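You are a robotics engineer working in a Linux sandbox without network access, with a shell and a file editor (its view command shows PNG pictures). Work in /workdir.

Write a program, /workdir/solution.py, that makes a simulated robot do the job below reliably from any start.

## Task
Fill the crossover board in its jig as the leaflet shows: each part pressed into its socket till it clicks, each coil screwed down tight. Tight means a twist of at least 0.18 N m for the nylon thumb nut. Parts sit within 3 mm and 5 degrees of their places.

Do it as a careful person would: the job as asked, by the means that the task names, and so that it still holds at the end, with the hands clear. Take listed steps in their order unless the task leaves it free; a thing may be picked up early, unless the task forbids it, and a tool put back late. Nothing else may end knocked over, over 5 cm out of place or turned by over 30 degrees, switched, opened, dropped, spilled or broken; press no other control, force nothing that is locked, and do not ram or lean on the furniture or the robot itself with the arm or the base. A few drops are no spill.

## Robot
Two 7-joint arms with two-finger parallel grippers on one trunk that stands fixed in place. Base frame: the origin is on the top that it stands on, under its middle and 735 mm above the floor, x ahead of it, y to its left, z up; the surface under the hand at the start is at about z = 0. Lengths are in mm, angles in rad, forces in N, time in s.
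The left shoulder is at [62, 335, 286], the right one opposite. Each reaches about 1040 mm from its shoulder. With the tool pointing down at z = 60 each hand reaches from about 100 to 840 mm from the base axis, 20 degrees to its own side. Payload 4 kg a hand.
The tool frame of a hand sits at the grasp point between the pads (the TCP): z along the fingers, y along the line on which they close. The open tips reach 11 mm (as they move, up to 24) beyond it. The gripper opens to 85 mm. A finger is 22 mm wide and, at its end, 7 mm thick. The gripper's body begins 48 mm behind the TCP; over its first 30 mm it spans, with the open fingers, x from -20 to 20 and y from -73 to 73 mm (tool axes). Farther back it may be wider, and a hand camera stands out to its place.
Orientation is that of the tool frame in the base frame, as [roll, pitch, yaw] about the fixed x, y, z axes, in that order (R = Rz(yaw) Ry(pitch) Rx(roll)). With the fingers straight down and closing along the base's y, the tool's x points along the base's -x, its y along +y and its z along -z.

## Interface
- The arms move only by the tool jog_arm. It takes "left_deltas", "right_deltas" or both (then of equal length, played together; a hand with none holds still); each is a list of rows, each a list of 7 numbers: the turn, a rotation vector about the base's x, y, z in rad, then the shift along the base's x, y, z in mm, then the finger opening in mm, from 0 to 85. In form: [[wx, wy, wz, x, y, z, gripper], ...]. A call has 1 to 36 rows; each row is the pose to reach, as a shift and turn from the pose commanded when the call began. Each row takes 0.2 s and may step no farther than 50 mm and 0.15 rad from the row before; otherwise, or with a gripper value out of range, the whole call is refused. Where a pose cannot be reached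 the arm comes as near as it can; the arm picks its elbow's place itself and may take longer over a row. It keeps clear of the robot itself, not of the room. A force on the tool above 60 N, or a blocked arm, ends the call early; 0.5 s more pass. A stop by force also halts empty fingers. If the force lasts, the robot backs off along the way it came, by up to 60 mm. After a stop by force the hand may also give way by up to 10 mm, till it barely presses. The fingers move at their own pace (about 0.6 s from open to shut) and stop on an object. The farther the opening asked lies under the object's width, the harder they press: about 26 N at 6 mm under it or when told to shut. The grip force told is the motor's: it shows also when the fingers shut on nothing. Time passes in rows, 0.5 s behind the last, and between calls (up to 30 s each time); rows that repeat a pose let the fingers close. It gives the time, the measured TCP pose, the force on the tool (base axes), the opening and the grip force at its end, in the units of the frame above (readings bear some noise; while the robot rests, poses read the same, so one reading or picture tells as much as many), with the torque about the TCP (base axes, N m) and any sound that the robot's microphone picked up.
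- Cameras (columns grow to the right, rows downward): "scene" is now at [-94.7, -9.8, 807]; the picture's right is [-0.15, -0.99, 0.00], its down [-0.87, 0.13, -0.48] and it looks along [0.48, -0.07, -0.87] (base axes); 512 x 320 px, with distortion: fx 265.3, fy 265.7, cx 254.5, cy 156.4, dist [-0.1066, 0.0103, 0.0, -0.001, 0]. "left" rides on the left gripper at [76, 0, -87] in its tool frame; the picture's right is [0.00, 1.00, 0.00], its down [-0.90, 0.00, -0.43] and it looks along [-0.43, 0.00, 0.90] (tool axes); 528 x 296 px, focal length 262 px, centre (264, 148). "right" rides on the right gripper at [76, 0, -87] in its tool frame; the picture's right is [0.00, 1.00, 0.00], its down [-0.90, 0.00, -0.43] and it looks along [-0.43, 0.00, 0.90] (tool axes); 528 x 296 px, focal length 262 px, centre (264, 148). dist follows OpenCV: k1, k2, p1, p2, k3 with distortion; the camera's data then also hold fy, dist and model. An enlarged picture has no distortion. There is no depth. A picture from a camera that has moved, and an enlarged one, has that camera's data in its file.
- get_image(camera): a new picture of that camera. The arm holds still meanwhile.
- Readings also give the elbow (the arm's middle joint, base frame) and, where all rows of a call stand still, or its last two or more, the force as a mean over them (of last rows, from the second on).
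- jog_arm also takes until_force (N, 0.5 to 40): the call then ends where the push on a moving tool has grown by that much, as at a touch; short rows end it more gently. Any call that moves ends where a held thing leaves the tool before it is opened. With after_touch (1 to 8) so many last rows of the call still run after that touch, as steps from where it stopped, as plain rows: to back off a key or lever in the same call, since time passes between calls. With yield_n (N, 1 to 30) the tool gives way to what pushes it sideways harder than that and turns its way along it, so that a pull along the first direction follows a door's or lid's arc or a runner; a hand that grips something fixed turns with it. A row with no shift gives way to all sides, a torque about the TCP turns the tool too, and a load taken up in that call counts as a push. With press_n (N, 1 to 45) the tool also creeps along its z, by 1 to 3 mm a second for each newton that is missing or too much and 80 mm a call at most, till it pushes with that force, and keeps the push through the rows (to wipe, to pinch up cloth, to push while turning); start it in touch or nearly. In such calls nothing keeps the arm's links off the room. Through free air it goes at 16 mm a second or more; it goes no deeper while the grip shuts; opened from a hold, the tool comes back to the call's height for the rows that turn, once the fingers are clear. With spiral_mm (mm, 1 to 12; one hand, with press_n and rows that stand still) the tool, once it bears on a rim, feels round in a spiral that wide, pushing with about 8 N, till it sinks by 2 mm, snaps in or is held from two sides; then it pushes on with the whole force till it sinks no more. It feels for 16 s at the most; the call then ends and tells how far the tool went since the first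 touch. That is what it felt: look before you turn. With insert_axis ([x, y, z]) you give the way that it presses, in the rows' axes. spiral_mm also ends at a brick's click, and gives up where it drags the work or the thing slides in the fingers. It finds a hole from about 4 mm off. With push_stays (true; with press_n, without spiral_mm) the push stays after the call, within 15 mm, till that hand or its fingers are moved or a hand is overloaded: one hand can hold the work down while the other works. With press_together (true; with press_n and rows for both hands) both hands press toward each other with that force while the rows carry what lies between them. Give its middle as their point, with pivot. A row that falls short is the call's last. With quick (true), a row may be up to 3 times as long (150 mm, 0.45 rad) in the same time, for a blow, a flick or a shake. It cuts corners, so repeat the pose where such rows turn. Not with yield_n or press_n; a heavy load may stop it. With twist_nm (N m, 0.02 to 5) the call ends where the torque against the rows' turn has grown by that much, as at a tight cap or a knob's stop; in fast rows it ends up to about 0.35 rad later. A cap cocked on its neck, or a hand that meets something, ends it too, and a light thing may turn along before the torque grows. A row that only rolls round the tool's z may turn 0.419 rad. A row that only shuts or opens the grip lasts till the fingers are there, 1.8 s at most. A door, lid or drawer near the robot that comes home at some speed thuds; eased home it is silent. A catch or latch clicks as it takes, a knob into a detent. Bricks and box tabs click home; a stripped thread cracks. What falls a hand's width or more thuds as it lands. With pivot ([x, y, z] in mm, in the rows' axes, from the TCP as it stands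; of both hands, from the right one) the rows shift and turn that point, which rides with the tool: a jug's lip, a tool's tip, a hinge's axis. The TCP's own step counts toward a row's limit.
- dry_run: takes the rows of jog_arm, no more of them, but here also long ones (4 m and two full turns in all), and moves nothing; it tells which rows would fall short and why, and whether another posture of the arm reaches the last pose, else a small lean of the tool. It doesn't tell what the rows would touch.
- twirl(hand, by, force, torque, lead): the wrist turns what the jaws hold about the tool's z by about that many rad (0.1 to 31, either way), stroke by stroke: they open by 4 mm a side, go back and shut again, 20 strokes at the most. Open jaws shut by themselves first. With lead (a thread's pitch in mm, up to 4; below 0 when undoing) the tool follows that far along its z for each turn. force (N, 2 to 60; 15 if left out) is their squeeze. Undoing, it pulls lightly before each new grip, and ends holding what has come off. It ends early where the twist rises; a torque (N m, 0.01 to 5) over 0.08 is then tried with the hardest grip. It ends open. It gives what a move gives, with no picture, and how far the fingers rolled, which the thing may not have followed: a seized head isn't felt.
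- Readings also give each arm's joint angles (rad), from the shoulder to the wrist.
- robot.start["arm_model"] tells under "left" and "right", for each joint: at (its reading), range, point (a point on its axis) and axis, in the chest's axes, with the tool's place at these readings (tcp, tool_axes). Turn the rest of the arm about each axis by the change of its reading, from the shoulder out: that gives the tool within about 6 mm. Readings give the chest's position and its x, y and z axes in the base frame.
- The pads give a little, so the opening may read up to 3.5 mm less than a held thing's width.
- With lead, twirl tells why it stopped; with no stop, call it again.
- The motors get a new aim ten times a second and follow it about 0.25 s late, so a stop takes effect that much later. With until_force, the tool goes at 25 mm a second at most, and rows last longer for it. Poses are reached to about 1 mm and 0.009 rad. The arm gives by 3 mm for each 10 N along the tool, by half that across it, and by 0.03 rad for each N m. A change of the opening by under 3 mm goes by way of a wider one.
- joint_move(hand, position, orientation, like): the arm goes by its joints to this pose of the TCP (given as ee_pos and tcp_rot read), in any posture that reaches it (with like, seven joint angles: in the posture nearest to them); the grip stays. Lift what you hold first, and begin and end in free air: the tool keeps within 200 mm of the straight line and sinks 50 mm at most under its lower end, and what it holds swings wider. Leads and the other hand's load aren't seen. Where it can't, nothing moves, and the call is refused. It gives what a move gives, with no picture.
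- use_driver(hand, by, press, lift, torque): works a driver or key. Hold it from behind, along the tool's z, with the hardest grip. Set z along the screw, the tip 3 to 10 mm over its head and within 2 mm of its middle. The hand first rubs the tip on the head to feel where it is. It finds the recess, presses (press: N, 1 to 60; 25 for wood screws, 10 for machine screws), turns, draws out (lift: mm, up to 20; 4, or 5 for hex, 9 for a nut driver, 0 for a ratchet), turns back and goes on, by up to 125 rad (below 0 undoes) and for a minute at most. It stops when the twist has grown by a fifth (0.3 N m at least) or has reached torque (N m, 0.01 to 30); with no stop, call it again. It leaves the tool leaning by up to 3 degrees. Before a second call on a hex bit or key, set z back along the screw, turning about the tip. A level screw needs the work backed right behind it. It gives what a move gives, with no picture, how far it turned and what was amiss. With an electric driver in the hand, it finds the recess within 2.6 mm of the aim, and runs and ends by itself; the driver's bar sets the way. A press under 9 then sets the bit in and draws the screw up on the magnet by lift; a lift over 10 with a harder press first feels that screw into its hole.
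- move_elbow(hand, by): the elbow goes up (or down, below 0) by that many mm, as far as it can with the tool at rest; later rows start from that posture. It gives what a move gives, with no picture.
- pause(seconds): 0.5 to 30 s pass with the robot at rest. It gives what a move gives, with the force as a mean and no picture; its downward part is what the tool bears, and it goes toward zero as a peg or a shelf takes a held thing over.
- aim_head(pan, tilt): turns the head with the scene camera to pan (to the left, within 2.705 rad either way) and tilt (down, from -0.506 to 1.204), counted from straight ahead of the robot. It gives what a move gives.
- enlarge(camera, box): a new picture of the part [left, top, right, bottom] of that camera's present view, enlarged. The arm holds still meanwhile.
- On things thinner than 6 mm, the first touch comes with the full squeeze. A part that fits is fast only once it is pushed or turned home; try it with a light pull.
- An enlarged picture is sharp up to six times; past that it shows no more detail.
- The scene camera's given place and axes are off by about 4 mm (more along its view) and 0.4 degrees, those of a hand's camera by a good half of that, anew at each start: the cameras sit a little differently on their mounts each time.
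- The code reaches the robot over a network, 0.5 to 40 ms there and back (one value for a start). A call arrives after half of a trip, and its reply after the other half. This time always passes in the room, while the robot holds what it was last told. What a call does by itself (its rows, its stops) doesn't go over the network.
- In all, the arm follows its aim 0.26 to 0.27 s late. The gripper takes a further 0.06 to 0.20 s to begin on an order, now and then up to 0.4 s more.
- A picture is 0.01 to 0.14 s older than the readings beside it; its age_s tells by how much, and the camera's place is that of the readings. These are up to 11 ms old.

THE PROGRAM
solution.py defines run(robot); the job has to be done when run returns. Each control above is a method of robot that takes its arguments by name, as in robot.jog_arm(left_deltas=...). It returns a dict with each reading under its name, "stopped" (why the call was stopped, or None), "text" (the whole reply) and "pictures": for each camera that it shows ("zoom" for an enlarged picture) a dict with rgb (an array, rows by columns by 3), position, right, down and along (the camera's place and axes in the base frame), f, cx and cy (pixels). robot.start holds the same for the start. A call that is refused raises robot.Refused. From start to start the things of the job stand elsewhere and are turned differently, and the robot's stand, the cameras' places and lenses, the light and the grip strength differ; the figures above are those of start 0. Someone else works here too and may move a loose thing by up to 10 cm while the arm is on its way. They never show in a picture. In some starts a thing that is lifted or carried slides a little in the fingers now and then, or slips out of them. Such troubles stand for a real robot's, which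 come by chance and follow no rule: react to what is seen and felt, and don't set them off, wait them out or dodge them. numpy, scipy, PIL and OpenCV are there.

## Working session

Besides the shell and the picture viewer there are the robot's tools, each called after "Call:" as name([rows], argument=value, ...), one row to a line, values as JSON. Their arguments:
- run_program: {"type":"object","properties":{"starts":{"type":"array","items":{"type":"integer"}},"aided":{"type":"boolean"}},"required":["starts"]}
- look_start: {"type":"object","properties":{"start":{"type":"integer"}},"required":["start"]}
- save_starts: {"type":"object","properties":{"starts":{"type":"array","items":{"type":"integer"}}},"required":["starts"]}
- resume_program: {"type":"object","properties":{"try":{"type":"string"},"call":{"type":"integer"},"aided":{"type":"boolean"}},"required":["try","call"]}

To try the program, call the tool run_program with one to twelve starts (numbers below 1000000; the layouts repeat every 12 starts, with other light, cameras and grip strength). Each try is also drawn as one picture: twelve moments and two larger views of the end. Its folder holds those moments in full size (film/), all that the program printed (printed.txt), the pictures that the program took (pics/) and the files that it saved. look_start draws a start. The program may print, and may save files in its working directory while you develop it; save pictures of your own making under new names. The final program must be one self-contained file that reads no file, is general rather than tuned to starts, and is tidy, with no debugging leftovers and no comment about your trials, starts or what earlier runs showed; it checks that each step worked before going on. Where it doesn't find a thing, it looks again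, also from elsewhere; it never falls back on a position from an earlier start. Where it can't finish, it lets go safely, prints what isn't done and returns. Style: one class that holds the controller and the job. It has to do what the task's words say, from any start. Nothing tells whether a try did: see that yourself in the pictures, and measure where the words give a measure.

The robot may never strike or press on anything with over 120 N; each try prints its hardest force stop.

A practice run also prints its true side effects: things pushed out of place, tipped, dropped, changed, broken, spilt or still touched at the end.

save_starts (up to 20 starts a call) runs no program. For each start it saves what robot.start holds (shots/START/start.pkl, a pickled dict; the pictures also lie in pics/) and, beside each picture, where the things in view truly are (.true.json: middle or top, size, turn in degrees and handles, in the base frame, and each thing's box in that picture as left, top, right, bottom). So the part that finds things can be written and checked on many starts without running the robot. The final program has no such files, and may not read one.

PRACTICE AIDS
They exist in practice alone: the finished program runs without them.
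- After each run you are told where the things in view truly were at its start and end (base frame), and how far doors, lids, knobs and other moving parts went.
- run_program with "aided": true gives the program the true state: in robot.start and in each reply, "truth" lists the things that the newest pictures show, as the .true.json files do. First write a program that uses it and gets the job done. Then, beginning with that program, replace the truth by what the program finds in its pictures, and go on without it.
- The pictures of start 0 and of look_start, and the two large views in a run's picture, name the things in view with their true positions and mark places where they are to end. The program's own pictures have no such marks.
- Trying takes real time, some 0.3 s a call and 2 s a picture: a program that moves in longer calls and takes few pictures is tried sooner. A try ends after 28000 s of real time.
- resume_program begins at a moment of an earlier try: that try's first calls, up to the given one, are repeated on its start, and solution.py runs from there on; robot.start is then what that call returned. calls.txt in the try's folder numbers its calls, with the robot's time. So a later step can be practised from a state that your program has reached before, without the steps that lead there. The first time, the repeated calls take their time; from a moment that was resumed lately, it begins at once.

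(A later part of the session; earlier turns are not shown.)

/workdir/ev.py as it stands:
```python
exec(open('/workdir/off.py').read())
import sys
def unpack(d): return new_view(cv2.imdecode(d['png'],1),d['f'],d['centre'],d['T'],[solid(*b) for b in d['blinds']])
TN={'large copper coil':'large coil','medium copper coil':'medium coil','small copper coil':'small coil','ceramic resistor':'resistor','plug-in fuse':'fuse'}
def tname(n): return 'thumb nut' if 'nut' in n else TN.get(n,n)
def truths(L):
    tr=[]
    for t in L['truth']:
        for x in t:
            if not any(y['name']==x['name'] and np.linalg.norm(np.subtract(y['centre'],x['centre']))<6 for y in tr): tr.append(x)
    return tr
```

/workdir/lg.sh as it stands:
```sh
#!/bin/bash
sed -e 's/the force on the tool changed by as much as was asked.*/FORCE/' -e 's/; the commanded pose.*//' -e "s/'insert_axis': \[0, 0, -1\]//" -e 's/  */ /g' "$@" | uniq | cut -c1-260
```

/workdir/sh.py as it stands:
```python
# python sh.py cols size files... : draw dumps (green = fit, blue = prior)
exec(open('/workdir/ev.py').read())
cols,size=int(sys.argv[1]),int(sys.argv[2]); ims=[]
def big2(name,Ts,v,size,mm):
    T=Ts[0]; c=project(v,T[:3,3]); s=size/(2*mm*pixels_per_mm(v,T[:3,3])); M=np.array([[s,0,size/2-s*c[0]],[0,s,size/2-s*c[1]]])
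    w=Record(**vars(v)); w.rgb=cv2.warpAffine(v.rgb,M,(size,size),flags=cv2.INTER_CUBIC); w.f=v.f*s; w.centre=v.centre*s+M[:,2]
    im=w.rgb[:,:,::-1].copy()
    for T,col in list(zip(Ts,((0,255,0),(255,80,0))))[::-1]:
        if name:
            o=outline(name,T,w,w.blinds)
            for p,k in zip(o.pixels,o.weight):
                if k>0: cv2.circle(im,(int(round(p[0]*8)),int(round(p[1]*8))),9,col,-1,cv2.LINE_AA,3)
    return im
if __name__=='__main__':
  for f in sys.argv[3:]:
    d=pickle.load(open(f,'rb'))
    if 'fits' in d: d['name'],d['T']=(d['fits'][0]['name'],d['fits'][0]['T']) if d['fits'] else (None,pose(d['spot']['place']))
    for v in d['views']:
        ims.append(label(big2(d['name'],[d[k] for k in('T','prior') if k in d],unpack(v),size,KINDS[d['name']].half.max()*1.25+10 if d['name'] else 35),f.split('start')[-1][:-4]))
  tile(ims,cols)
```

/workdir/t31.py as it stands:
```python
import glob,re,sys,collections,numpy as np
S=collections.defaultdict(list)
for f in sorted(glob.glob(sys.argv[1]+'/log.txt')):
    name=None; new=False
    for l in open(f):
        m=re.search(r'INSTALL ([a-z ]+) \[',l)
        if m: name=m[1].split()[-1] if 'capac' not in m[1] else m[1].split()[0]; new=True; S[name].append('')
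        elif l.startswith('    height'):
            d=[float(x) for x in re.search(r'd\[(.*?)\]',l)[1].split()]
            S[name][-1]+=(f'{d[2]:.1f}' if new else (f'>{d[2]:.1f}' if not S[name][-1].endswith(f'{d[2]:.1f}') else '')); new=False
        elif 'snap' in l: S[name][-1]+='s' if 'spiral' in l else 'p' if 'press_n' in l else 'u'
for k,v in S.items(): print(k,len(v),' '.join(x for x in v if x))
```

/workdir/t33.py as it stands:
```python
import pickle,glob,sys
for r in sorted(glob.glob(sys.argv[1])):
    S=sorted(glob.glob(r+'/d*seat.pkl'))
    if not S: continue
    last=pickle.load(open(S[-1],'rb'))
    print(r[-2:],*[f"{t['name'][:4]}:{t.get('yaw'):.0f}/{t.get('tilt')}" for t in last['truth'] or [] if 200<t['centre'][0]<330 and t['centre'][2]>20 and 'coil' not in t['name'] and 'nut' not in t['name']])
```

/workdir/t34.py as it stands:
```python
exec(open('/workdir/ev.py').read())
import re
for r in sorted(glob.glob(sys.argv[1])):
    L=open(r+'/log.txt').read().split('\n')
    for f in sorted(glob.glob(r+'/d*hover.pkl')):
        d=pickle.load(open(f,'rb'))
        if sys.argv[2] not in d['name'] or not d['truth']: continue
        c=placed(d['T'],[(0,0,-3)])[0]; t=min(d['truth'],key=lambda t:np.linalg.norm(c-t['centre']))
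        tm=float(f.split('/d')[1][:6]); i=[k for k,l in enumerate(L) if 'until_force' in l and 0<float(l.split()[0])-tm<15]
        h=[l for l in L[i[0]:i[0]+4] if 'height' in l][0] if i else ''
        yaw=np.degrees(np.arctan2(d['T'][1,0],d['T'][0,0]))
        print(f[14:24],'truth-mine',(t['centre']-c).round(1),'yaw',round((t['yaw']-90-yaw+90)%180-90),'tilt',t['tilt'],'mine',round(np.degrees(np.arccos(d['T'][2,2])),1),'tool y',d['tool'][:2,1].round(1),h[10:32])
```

```bash
cd /workdir && export OMP_NUM_THREADS=1; python t31.py 'runs/016_start*'; python t34.py 'runs/016_start*' blue | cut -c1-75; python t33.py 'runs/016_start*'; cat my/mock.txt | grep -v aside; python sh.py 6 230 runs/016_start3[68]/d*term.pkl runs/016_start44/d*term.pkl
```

```text
coil 8 0.0 -0.1 -0.0 -0.3 0.0 0.3
nut 6 6.1 5.8 5.3 5.6 5.1 5.7
blue 15 4.8p 5.3p 6.3s 5.3p 4.8p 7.3>1.7p 7.3s>2.2 5.5p 4.6p 5.4p 5.2p 5.5s
block 18 u0.1 u0.2 u0.1 u-0.1 u0.5 u0.3 u0.5 u-0.2 u-0.5 u-0.2 u0.2 u0.1 u0.2 7.9s>2.1 u0.1 u-0.1 0.6p u-0.1
34/d0456.2 truth-mine [-0.3 -0.8 -0. ] yaw -1 tilt 0 mine 0.2 tool y [-1.  
34/d0537.6 truth-mine [0.9 0.5 0.4] yaw 1 tilt 1 mine 0.1 tool y [-1.  0.] 
35/d0440.2 truth-mine [-0.5 -0.1 -0.3] yaw -2 tilt 3 mine 0.4 tool y [-0.1 
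35/d0524.6 truth-mine [-0.1 -0.   0. ] yaw -2 tilt 2 mine 0.4 tool y [-0. -
36/d0521.9 truth-mine [-0.2  0.   0. ] yaw 1 tilt 0 mine 0.5 tool y [-0. -1
36/d0635.0 truth-mine [ 0.4  0.2 -0.2] yaw -11 tilt 2 mine 0.4 tool y [-1. 
38/d0430.0 truth-mine [ 0.7  0.1 -2.1] yaw 0 tilt 1 mine 0.2 tool y [ 0. -1
38/d0522.6 truth-mine [ 0.5 -0.1 -0.6] yaw 1 tilt 1 mine 0.3 tool y [ 0.5 -
39/d0765.6 truth-mine [-0.6 -0.4 -0.6] yaw 0 tilt 2 mine 0.4 tool y [-0. -1
39/d0935.8 truth-mine [0.2 0.1 0. ] yaw -1 tilt 2 mine 0.3 tool y [-0.7  0.
44/d0511.7 truth-mine [-0.3 -0.6 -0.3] yaw 1 tilt 0 mine 0.2 tool y [ 1.  -
44/d0680.5 truth-mine [ 0.5  0.  -0.5] yaw 3 tilt 1 mine 0.3 tool y [-1.   
34 blue:90/0 blue:90/1 gree:90/0 grey:90/0 grey:90/0
35 blue:-90/1 blue:-90/1 gree:-90/0 grey:90/0 grey:90/0
36 blue:90/1 blue:-90/0 gree:-90/0 grey:-90/0 grey:91/0
38 blue:90/0 blue:90/1 gree:-90/0 grey:90/0 grey:-90/0
39 blue:-90/1 blue:-90/1 gree:-90/0 grey:90/0 grey:-90/0
44 blue:90/1 blue:90/0 gree:90/0 grey:90/0 grey:-90/0
runs/011_start12 sim 869 pics 87 cpu 73 sweep 20 0.4
runs/013_start13 sim 803 pics 82 cpu 71 sweep 20 0.2
runs/013_start14 sim 1037 pics 98 cpu 116 sweep 20 0.3
  drag yellow capacitor [ 434. -271.    9.] [ 15. -45.   0.] room 10

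runs/013_start16 sim 941 pics 90 cpu 92 sweep 20 0.5
runs/013_start17 sim 1076 pics 105 cpu 110 sweep 20 0.6
runs/013_start18 sim 752 pics 76 cpu 60 sweep 20 0.4

runs/013_start19 sim 1034 pics 102 cpu 111 sweep 20 0.6
runs/013_start20 sim 1015 pics 96 cpu 88 sweep 20 0.4
runs/013_start21 sim 1150 pics 102 cpu 127 sweep 20 1.2
runs/013_start22 sim 861 pics 88 cpu 94 sweep 20 0.3

runs/013_start23 sim 937 pics 93 cpu 64 sweep 20 0.7

real	11m39.125s
user	16m48.836s
sys	0m1.376s
```

View /workdir/my/a.png

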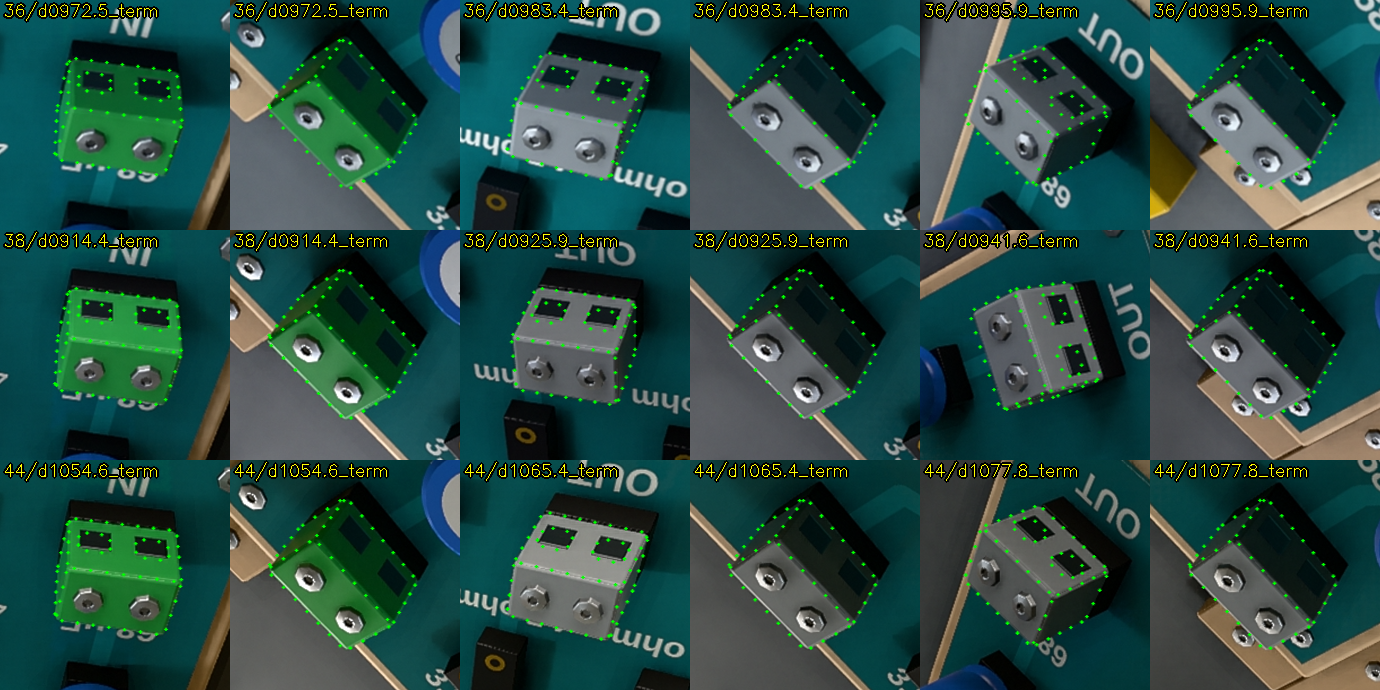

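```bash
cd /workdir; ls my | grep -i leaf; ls runs/00[1-4]*/ | head -30
```

```text
leaf.png
runs/002_start1/:
pics

runs/003_start0/:
board_zoom.png
calls.txt
film
film.png
leaf1_zoom.png
leaf2_zoom.png
leaf3_zoom.png
leaf4_zoom.png
leaf_zoom.png
parts_zoom.png
pics
printed.txt
rack_zoom.png
solution.py

runs/004_start0/:
calls.txt
film
film.png
log.pkl
pics
printed.txt
solution.py
```

View /workdir/my/leaf.png

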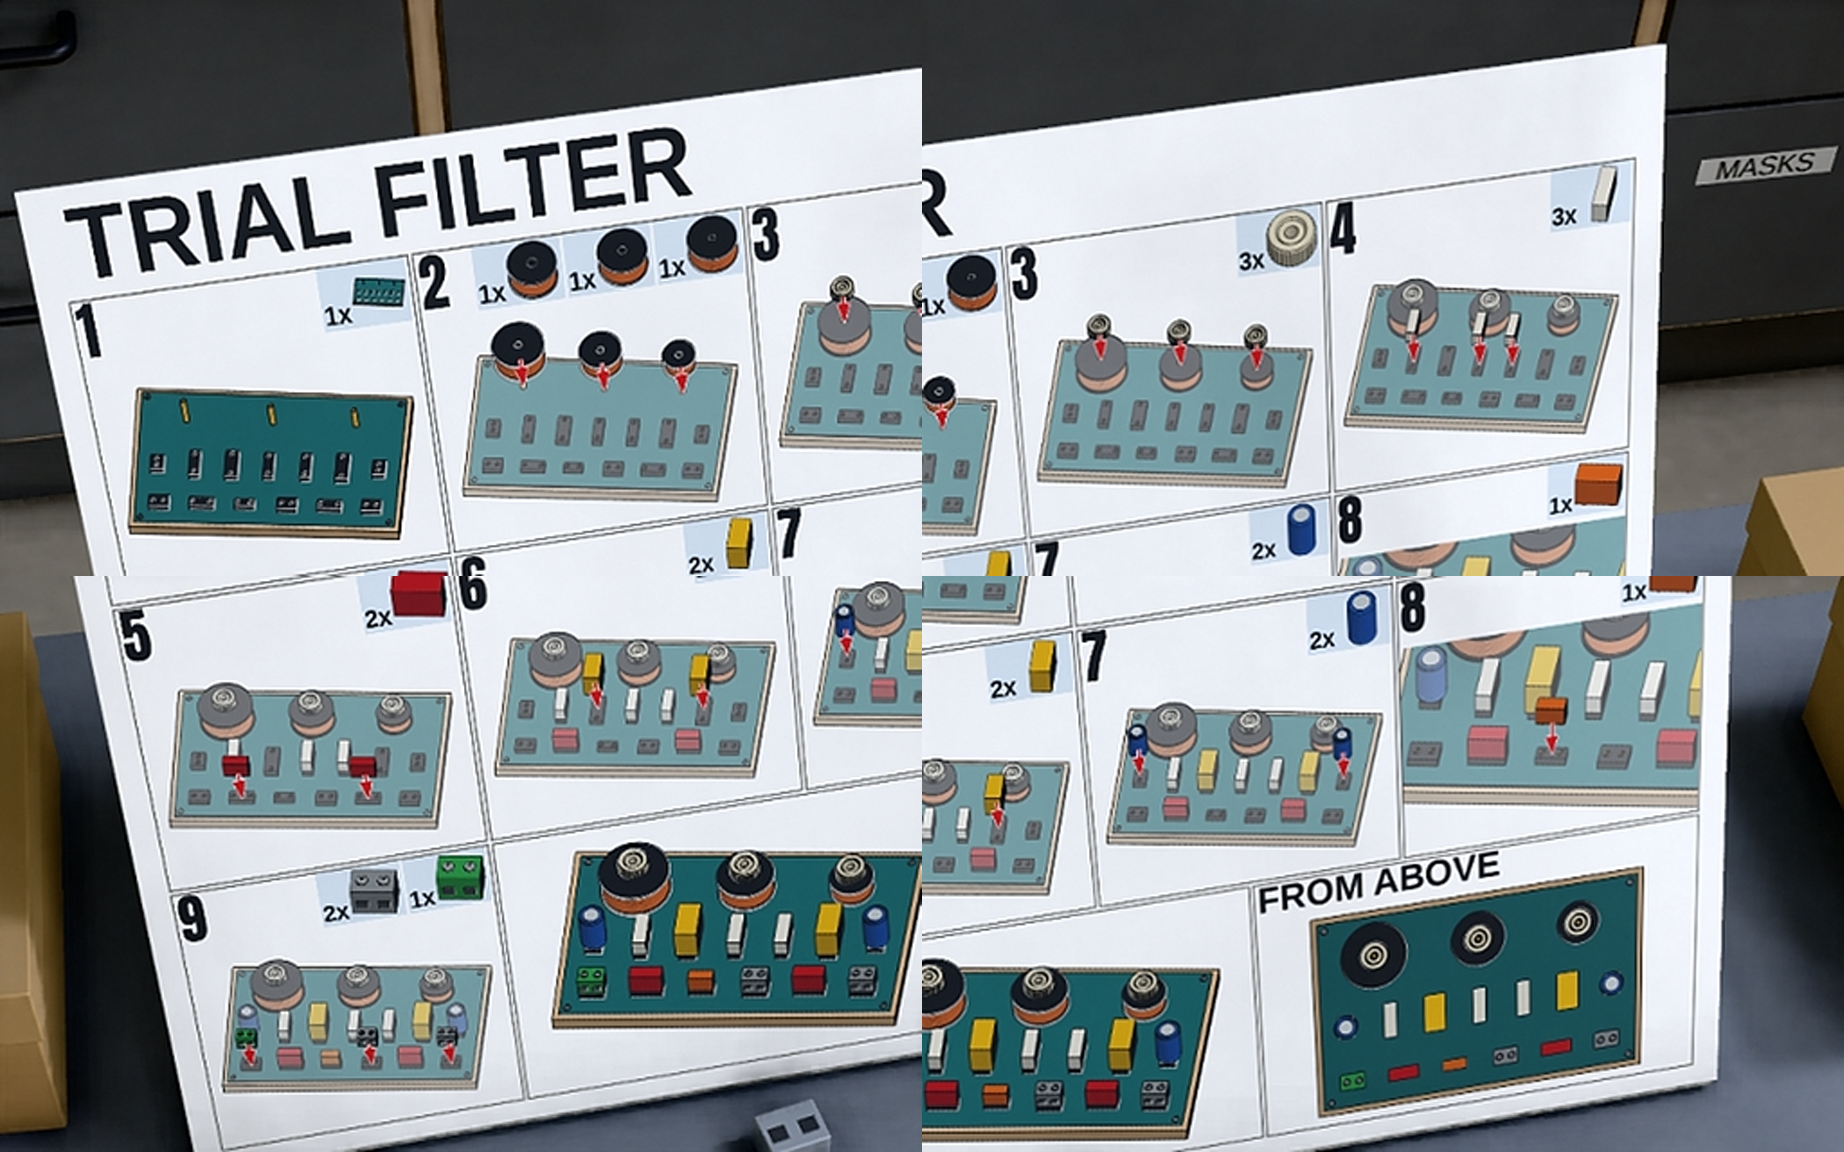

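```bash
cd /workdir && export OMP_NUM_THREADS=1 && sed -n '1,16p' runs/016_start34/log.txt | bash lg.sh | cut -c1-200; echo; grep -B8 -A12 ">> Trouble at 432" runs/016_start36/log.txt | bash lg.sh | cut -c1-200; echo; grep -E "INSTALL|examine|scan|aside|pick" runs/016_start39/log.txt | bash lg.sh | cut -c1-130 | head -50; tail -2 runs/016_start39/log.txt
```

```text
 85 scan [ 158. -531. 10.] [('yellow', [125.0, -515.0]), ('grey', [313.0, -531.0])]
 88 scan [ 269. -620. 10.] [('white', [299.0, -561.0])]
88 #73 real133 INSTALL medium coil [ 372. -120. 24.]
 101 examine coil [128. 12. 20.] [0] ['large coil q0.62 s74 c1.00 w118 [130.7 6.9 12. ] up[-0. 0. 1.]']
 112 examine coil [331. 329. 20.] [0] ['medium coil q0.62 s73 c1.00 w119 [335.4 321.5 10. ] up[-0. 0. 1.]']
 122 examine yellow [273. 323. 10.] [0] ['yellow capacitor q0.72 s101 c0.97 w139 [271. 321.4 9. ] up[ 0. 1. -0.]']
 122 #99 pick medium coil left [335. 321. 10.] c0.3 tilt12 play5 Y grip[ 0.06 -0. 14.72] z[-0.21 0. -0.98]
 in left d[ 0.25 0.17 -0.3 ] r[-0.07 -0.03 -0.15]
 closed left 45.8 37.4 0.0 [0.0, -0.1, 1.1]
 ['install', 'fetch', 'pick_up', 'pick_up', 'close_on', 'close_on']
>> Trouble at 136 s: the left hand closed to 37 mm on a width of 46 mm.
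 142 scan [335. 321. 10.] [('coil', [404.0, 351.0]), ('coil', [123.0, 44.0]), ('coil', [408.0, 116.0]), ('orange', [156.0, 10.0]), ('grey', [413.0, 52.0])]
142 #116 real211 INSTALL medium coil [ 372. -120. 24.]
 149 examine coil [335. 321. 10.] [0] []
 157 examine coil [404. 351. 20.] [0] ['medium coil q0.54 s64 c0.74 w119 [405.8 342.9 10. ] up[-0. 0. 1.]']
 157 #132 pick medium coil left [406. 343. 10.] c0.3 tilt12 play5 Y grip[ 0.05 0.03 14.72] z[-0.18 -0.1 -0.98]

 stands_out 0.1161840825986502 
401 #218 real606 INSTALL blue capacitor [315. -56. 38.]
 408 examine blue [ 293. -331. 10.] [0] ['blue capacitor q0.65 s89 c0.86 w137 [ 292. -325.6 16.9] up[0.2 0.9 0.4]']
 416 examine grey [ 263. -333. 10.] [0] []
 416 #235 pick blue capacitor right [ 292. -326. 17.] c1.5 tilt24 play5 X grip[ 3.18 17.92 -11.25] z[-0.17 -0.98 -0.04]
 432 #242 jog_arm right {'until_force': 4} F[0.7, 0.2, -0.4] p[294.3, -349.0, 37.6] op30.6 ["stopped in row 4 (right hand): FORCE
 in right d[ 1.04 -1.11 -10.71] r[-0.06 -0.01 -0.06]
 ['install', 'fetch', 'pick_up', 'pick_up', 'come_in', 'come_in']
>> Trouble at 432 s: the right hand met something 11 mm before its grip.
 440 scan [ 292. -326. 17.] [('coil', [73.0, -587.0]), ('coil', [77.0, -66.0]), ('grey', [266.0, -333.0])]
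440 #250 real659 INSTALL blue capacitor [315. -56. 38.]
 449 examine blue [ 292. -326. 17.] [0] ['blue capacitor q0.72 s94 c0.93 w130 [ 292.2 -325.4 17.4] up[-0.7 0.6 0.5]']
 458 examine grey [ 266. -333. 10.] [0] []
 458 #266 pick blue capacitor right [ 292. -325. 17.] c3.2 tilt36 play5 Y grip[-11.92 9.91 -6.85] z[ 0.76 -0.63 0.15]
 in right d[0.2 0.5 0.02] r[-0.3 -0.21 0.1 ]
 closed right 20.0 20.1 36.5 [-0.1, -0.7, 0.9]
 held blue capacitor q0.60 s63 c0.82 w105 2 vs prior (tool) [ 0.71 -0.04 0.1 ] [-31.4 -1.09 5.37] ERR[0.44 0.01 0.57]
 in left d[ 0.46 -0.11 -0.66] r[0.56 0.11 0.2 ]
 closed left 20.0 19.8 36.9 [-0.4, 2.5, 1.1]
 held blue capacitor q0.56 s97 c0.82 w172 3 vs prior (tool) [-0.19 0.05 0.38] [ -1.11 0.25 -18.43] ERR[-0. -0.21 0.37]
 slid False d[-0.38 -0.01 0.75] r[-0.02 -0.37 0.01] own-vs-all d[-0.32 0.03 0.37] r[ 0.06 -1.26 0.02]

 81 scan [ 186. -577. 10.] [('yellow', [134.0, -299.0]), ('white', [67.0, -545.0])]
 86 scan [ 321. -651. 10.] [('white', [309.0, -611.0])]
86 #73 real131 INSTALL medium coil [ 322. -170. 24.]
 102 examine coil [-14. 125. 20.] [0] ['medium coil q0.54 s63 c1.00 w115 [-19.4 124.7 10. ] up[-0. 0. 1.]']
 102 #83 pick medium coil right [-19. 125. 10.] c0.2 tilt12 play5 X grip[-0.02 0.06 14.72] z[ 0.05 -0.2 -0.98]
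 ['install', 'fetch', 'pick_up', 'pick_up']
 150 scan [-19. 125. 10.] [('coil', [45.0, 83.0]), ('coil', [12.0, 75.0]), ('white', [-93.0, -99.0]), ('grey', [-89.0, -72.0]), ('
150 #106 real201 INSTALL medium coil [ 322. -170. 24.]
 157 examine coil [-19. 125. 10.] [0] []
 165 examine coil [ 90. -57. 20.] [0] ['large coil q0.57 s63 c0.89 w112 [ 91.1 -59.9 12. ] up[0. 0. 1.]']
 176 examine coil [45. 83. 20.] [0] ['medium coil q0.47 s57 c1.00 w120 [46.2 75. 10. ] up[0. 0. 1.]']
 188 examine coil [12. 75. 20.] [0] []
 188 #138 pick medium coil right [46. 75. 10.] c0.2 tilt12 play5 X grip[ 0. 0.06 14.72] z[-0. -0.21 -0.98]
241 #166 real321 INSTALL thumb nut [ 322. -170. 41.]
 250 examine white [ 99. -192. 10.] [0] ['grey terminal block q0.46 s58 c0.62 w126 [ 101.4 -192.9 7. ] up[0. 1. 0.]']
 262 examine white [ 125. -162. 10.] [0] ['resistor q0.63 s69 c0.59 w110 [ 124.4 -162.9 5.5] up[-0. 1. -0.]']
 275 examine white [ 309. -611. 10.] [0] ['resistor q0.56 s63 c0.47 w112 [ 308.1 -611.4 5.5] up[0. 1. 0.]']
 291 examine white [332. 336. 10.] [0] ['resistor q0.72 s78 c0.85 w109 [332. 336.2 5.5] up[-0. 1. -0.]']
 309 examine white [ 363. -414. 10.] [0] ['thumb nut q0.65 s86 c0.67 w133 [ 358.2 -414.2 7. ] up[0. 0. 1.]']
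 320 examine blue [ 359. -353. 10.] [0] ['blue capacitor q0.74 s102 c0.90 w138 [ 352.3 -352.8 10. ] up[-0. -1. -0.]']
 320 #218 pick thumb nut right [ 358. -414. 7.] c1.0 tilt0 play5 X grip[ 0. -0. 18.25] z[-0. 0. -1.]
690 #257 real923 INSTALL blue capacitor [265. -56. 38.]
 690 #257 pick blue capacitor left [ 352. -353. 10.] c1.8 tilt12 play5 X grip[ -0.8 -21.56 -11.18] z[0.04 0.97 0.23]
776 #310 real1033 INSTALL blue capacitor [ 265. -284. 38.]
 790 examine blue [442. 141. 10.] [0] ['blue capacitor q0.67 s97 c0.88 w145 [441. 141.4 10. ] up[ 0.9 0.4 -0. ]']
 797 examine red [384. 172. 10.] [0] ['red capacitor q0.71 s77 c0.92 w108 [384.8 171.6 5.5] up[ 0. 1. -0.]']
 797 #328 pick blue capacitor left [441. 141. 10.] c4.9 tilt36 play3 Z grip[ 8.95 20.57 -3. ] z[-0.52 -0.86 0. ]
 818 set_aside left blue capacitor
 844 examine blue [300. 40. 10.] [0] ['blue capacitor q0.68 s97 c0.91 w143 [298.9 42.6 10. ] up[ 0.2 -1. -0. ]']
 844 #351 pick blue capacitor right [299. 43. 10.] c2.9 tilt15 play5 X grip[ -0.87 -20.12 -4.83] z[0.04 1. 0.02]
947 #410 real1218 INSTALL green terminal block [217. -60. 29.]
 962 examine green [ 369. -482. 10.] [0] ['green terminal block q0.63 s79 c0.94 w125 [ 370.7 -487.2 7. ] up[0. 1. 0.]']
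 962 #420 pick green terminal block right [ 371. -487. 7.] c3.1 tilt0 play5 X grip[ 0. 18.39 -13.5 ] z[ 0. -1. -0.]
1036 #470 real1301 INSTALL grey terminal block [ 217. -192. 29.]
 1056 examine grey [ 94. -168. 10.] [0] []
 1056 #481 pick grey terminal block left [ 101. -193. 7.] c1.8 tilt0 play3 X grip[ 0. 25.99 -4.5 ] z[-0. -1. -0.]
 1090 set_aside left grey terminal block
 1115 examine grey [300. 40. 7.] [0] ['grey terminal block q0.60 s75 c0.80 w127 [299.8 39.4 7. ] up[-0. 1. 0.]']
 1115 #509 pick grey terminal block right [300. 39. 7.] c2.8 tilt0 play5 X grip[ 0. 18.39 -13.5 ] z[-0. -1. -0.]
1211 #562 real1491 INSTALL grey terminal block [ 217. -280. 29.]
 1219 examine grey [318. 242. 10.] [0] ['grey terminal block q0.49 s63 c0.67 w129 [321.2 241.7 7. ] up[ 0. 1. -0.]']
 1219 #570 pick grey terminal block right [321. 242. 7.] c2.7 tilt0 play5 X grip[ -0. 18.38 -12. ] z[-0. -1. 0.]
{'dry_run': [116, 127, 0], 'jog_arm': [295, 763, 966], 'move_elbow': [15, 23, 24], 'aim_head': [2, 2, 2], 'pause': [92, 85, 94], 'enlarge': [128, 102, 0], 'twirl': [4, 348, 277]}
>> sim 1364.2 real 1657 cpu 168 MB 322
```

```bash
cd /workdir && for s in 34 35 36 38 39 44; do echo == $s; awk '/pick thumb/{p=1} p{print} /stands_out/{p=0}' runs/016_start$s/log.txt | grep -v "closed\| in \|held" | bash lg.sh | sed -e "s/{'hand.*0.3}//" | cut -c1-220; done; sed -n '236,256p' runs/016_start39/calls.txt | tr '\n' ';'
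```

```text
== 34
 228 #181 pick thumb nut left [ 471. -127. 7.] c0.1 tilt0 play5 Y grip[ 0. -0. 18.25] z[-0. 0. -1.]
 height d[-0.14 -0.07 6.13] r[-0.05 0.07 -0.44] [-0.3, -0.7, 0.6]
 367 #212 twirl left  F[-0.1, 0.5, 0.4] p[372.0, -119.6, 63.5] op36.5 ['fingers rolled: 6.824', 'strokes: 4', 'stopped: the twist at the wrist rose to the torque asked for']
 stands_out 0.09904841938412545 
== 35
 206 #154 pick thumb nut right [ 459. -257. 7.] c0.4 tilt0 play5 X grip[ 0. 0. 18.25] z[-0. -0. -1.]
 height d[-0.2 0.23 5.82] r[-0.15 0.13 -0.25] [0.5, 0.0, 0.7]
 337 #188 twirl right  F[-0.4, 0.1, -0.7] p[370.7, -220.4, 62.8] op35.3 ['fingers rolled: 7.348', 'strokes: 5', 'stopped: the twist at the wrist rose to the torque asked for']
 stands_out 0.6406305716790968 
== 36
 208 #155 pick thumb nut left [ 146. -374. 7.] c1.0 tilt24 play5 Y grip[ 0.96 0.26 20.68] z[-0.39 -0.11 -0.91]
 233 set_aside left thumb nut
 at [ 95.17 115.28 7. ]
 255 examine white [ 95. 115. 7.] [0] ['thumb nut q0.67 s89 c0.77 w133 [ 94.9 114.4 7. ] up[0. 0. 1.]']
 255 #180 pick thumb nut right [ 95. 114. 7.] c0.2 tilt0 play5 X grip[ 0. 0. 18.25] z[-0. -0. -1.]
 height d[ 0.56 -0.33 5.34] r[-0.18 0.11 -0.39] [0.4, -0.9, -0.3]
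 397 #214 twirl right  F[0.3, -0.3, 0.1] p[372.3, -170.9, 62.0] op35.1 ['fingers rolled: 7.348', 'strokes: 5', 'stopped: the twist at the wrist rose to the torque asked for']
 stands_out 0.1161840825986502 
== 38
 216 #158 pick thumb nut right [ 444. -400. 7.] c0.3 tilt0 play5 Y grip[-0. 0. 18.25] z[ 0. 0. -1.]
 height d[0.21 0.45 5.58] r[-0.25 0.52 0.26] [-0.5, -1.6, -0.6]
 351 #192 twirl right  F[-0.7, 0.7, -0.9] p[372.2, -120.4, 61.8] op36.6 ['fingers rolled: 7.435', 'strokes: 5', 'stopped: the twist at the wrist rose to the torque asked for']
 stands_out -0.8909339770254121 
== 39
 320 #218 pick thumb nut right [ 358. -414. 7.] c1.0 tilt0 play5 X grip[ 0. -0. 18.25] z[-0. 0. -1.]
 height d[ 0.14 -0.23 5.1 ] r[ 0. 0.29 -0.23] [-0.7, -0.1, 0.0]
 471 #250 twirl right  F[-0.3, -0.3, 0.2] p[322.0, -170.6, 62.9] op36.9 ['fingers rolled: 12.008', 'strokes: 6']
 544 #251 twirl right  F[-0.2, 0.3, 1.1] p[322.1, -169.9, 65.1] op36.9 ['fingers rolled: 10.821', 'strokes: 7']
 611 #252 twirl right  F[0.5, 0.8, -0.2] p[322.1, -170.0, 66.5] op36.0 ['fingers rolled: 11.188', 'strokes: 7']
 686 #253 twirl right  F[0.1, -0.5, 0.4] p[322.0, -170.4, 68.3] op36.7 ['fingers rolled: 6.318', 'strokes: 8', 'stopped: the twist at the wrist rose to the torque asked for']
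 stands_out -0.007667015896615226 
== 44
 217 #156 pick thumb nut right [ 477. -575. 7.] c0.2 tilt0 play5 Y grip[-0. -0. 18.25] z[ 0. 0. -1.]
 height d[-0.36 0.61 5.65] r[ 0.02 -0.46 0.18] [0.6, 0.3, 0.5]
 360 #188 twirl right  F[-0.5, 0.3, 0.2] p[371.8, -170.3, 62.4] op35.9 ['fingers rolled: 7.348', 'strokes: 6', 'stopped: the twist at the wrist rose to the torque asked for']
 stands_out -0.7204151887927495 
236 343.9 s jog_arm;237 346.4 s jog_arm;238 347.6 s jog_arm;239 348.5 s jog_arm;240 349.5 s jog_arm;241 350.4 s jog_arm;242 351.4 s jog_arm;243 359.8 s jog_arm;244 367.8 s jog_arm;245 375.8 s jog_arm;246 384.0 s jog_arm;247 392.8 s jog_arm;248 401.2 s jog_arm;249 409.4 s jog_arm;250 471.2 s twirl;251 543.6 s twirl;252 610.8 s twirl;253 686.5 s twirl;254 687.8 s jog_arm;255 688.9 s jog_arm;256 689.9 s pause;
```

```bash
cd /workdir; wc -l src/*.py x2.py
```

```text
    86 src/00_head.py
   176 src/10_geometry.py
    96 src/15_arm.py
   238 src/20_fit.py
   149 src/25_colour.py
   128 src/27_scene.py
   121 src/28_parts.py
   128 src/30_plan.py
   253 src/50_robot.py
   137 src/52_find.py
   156 src/54_plan.py
   234 src/56_work.py
   116 src/58_job.py
    93 x2.py
  2111 total
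```

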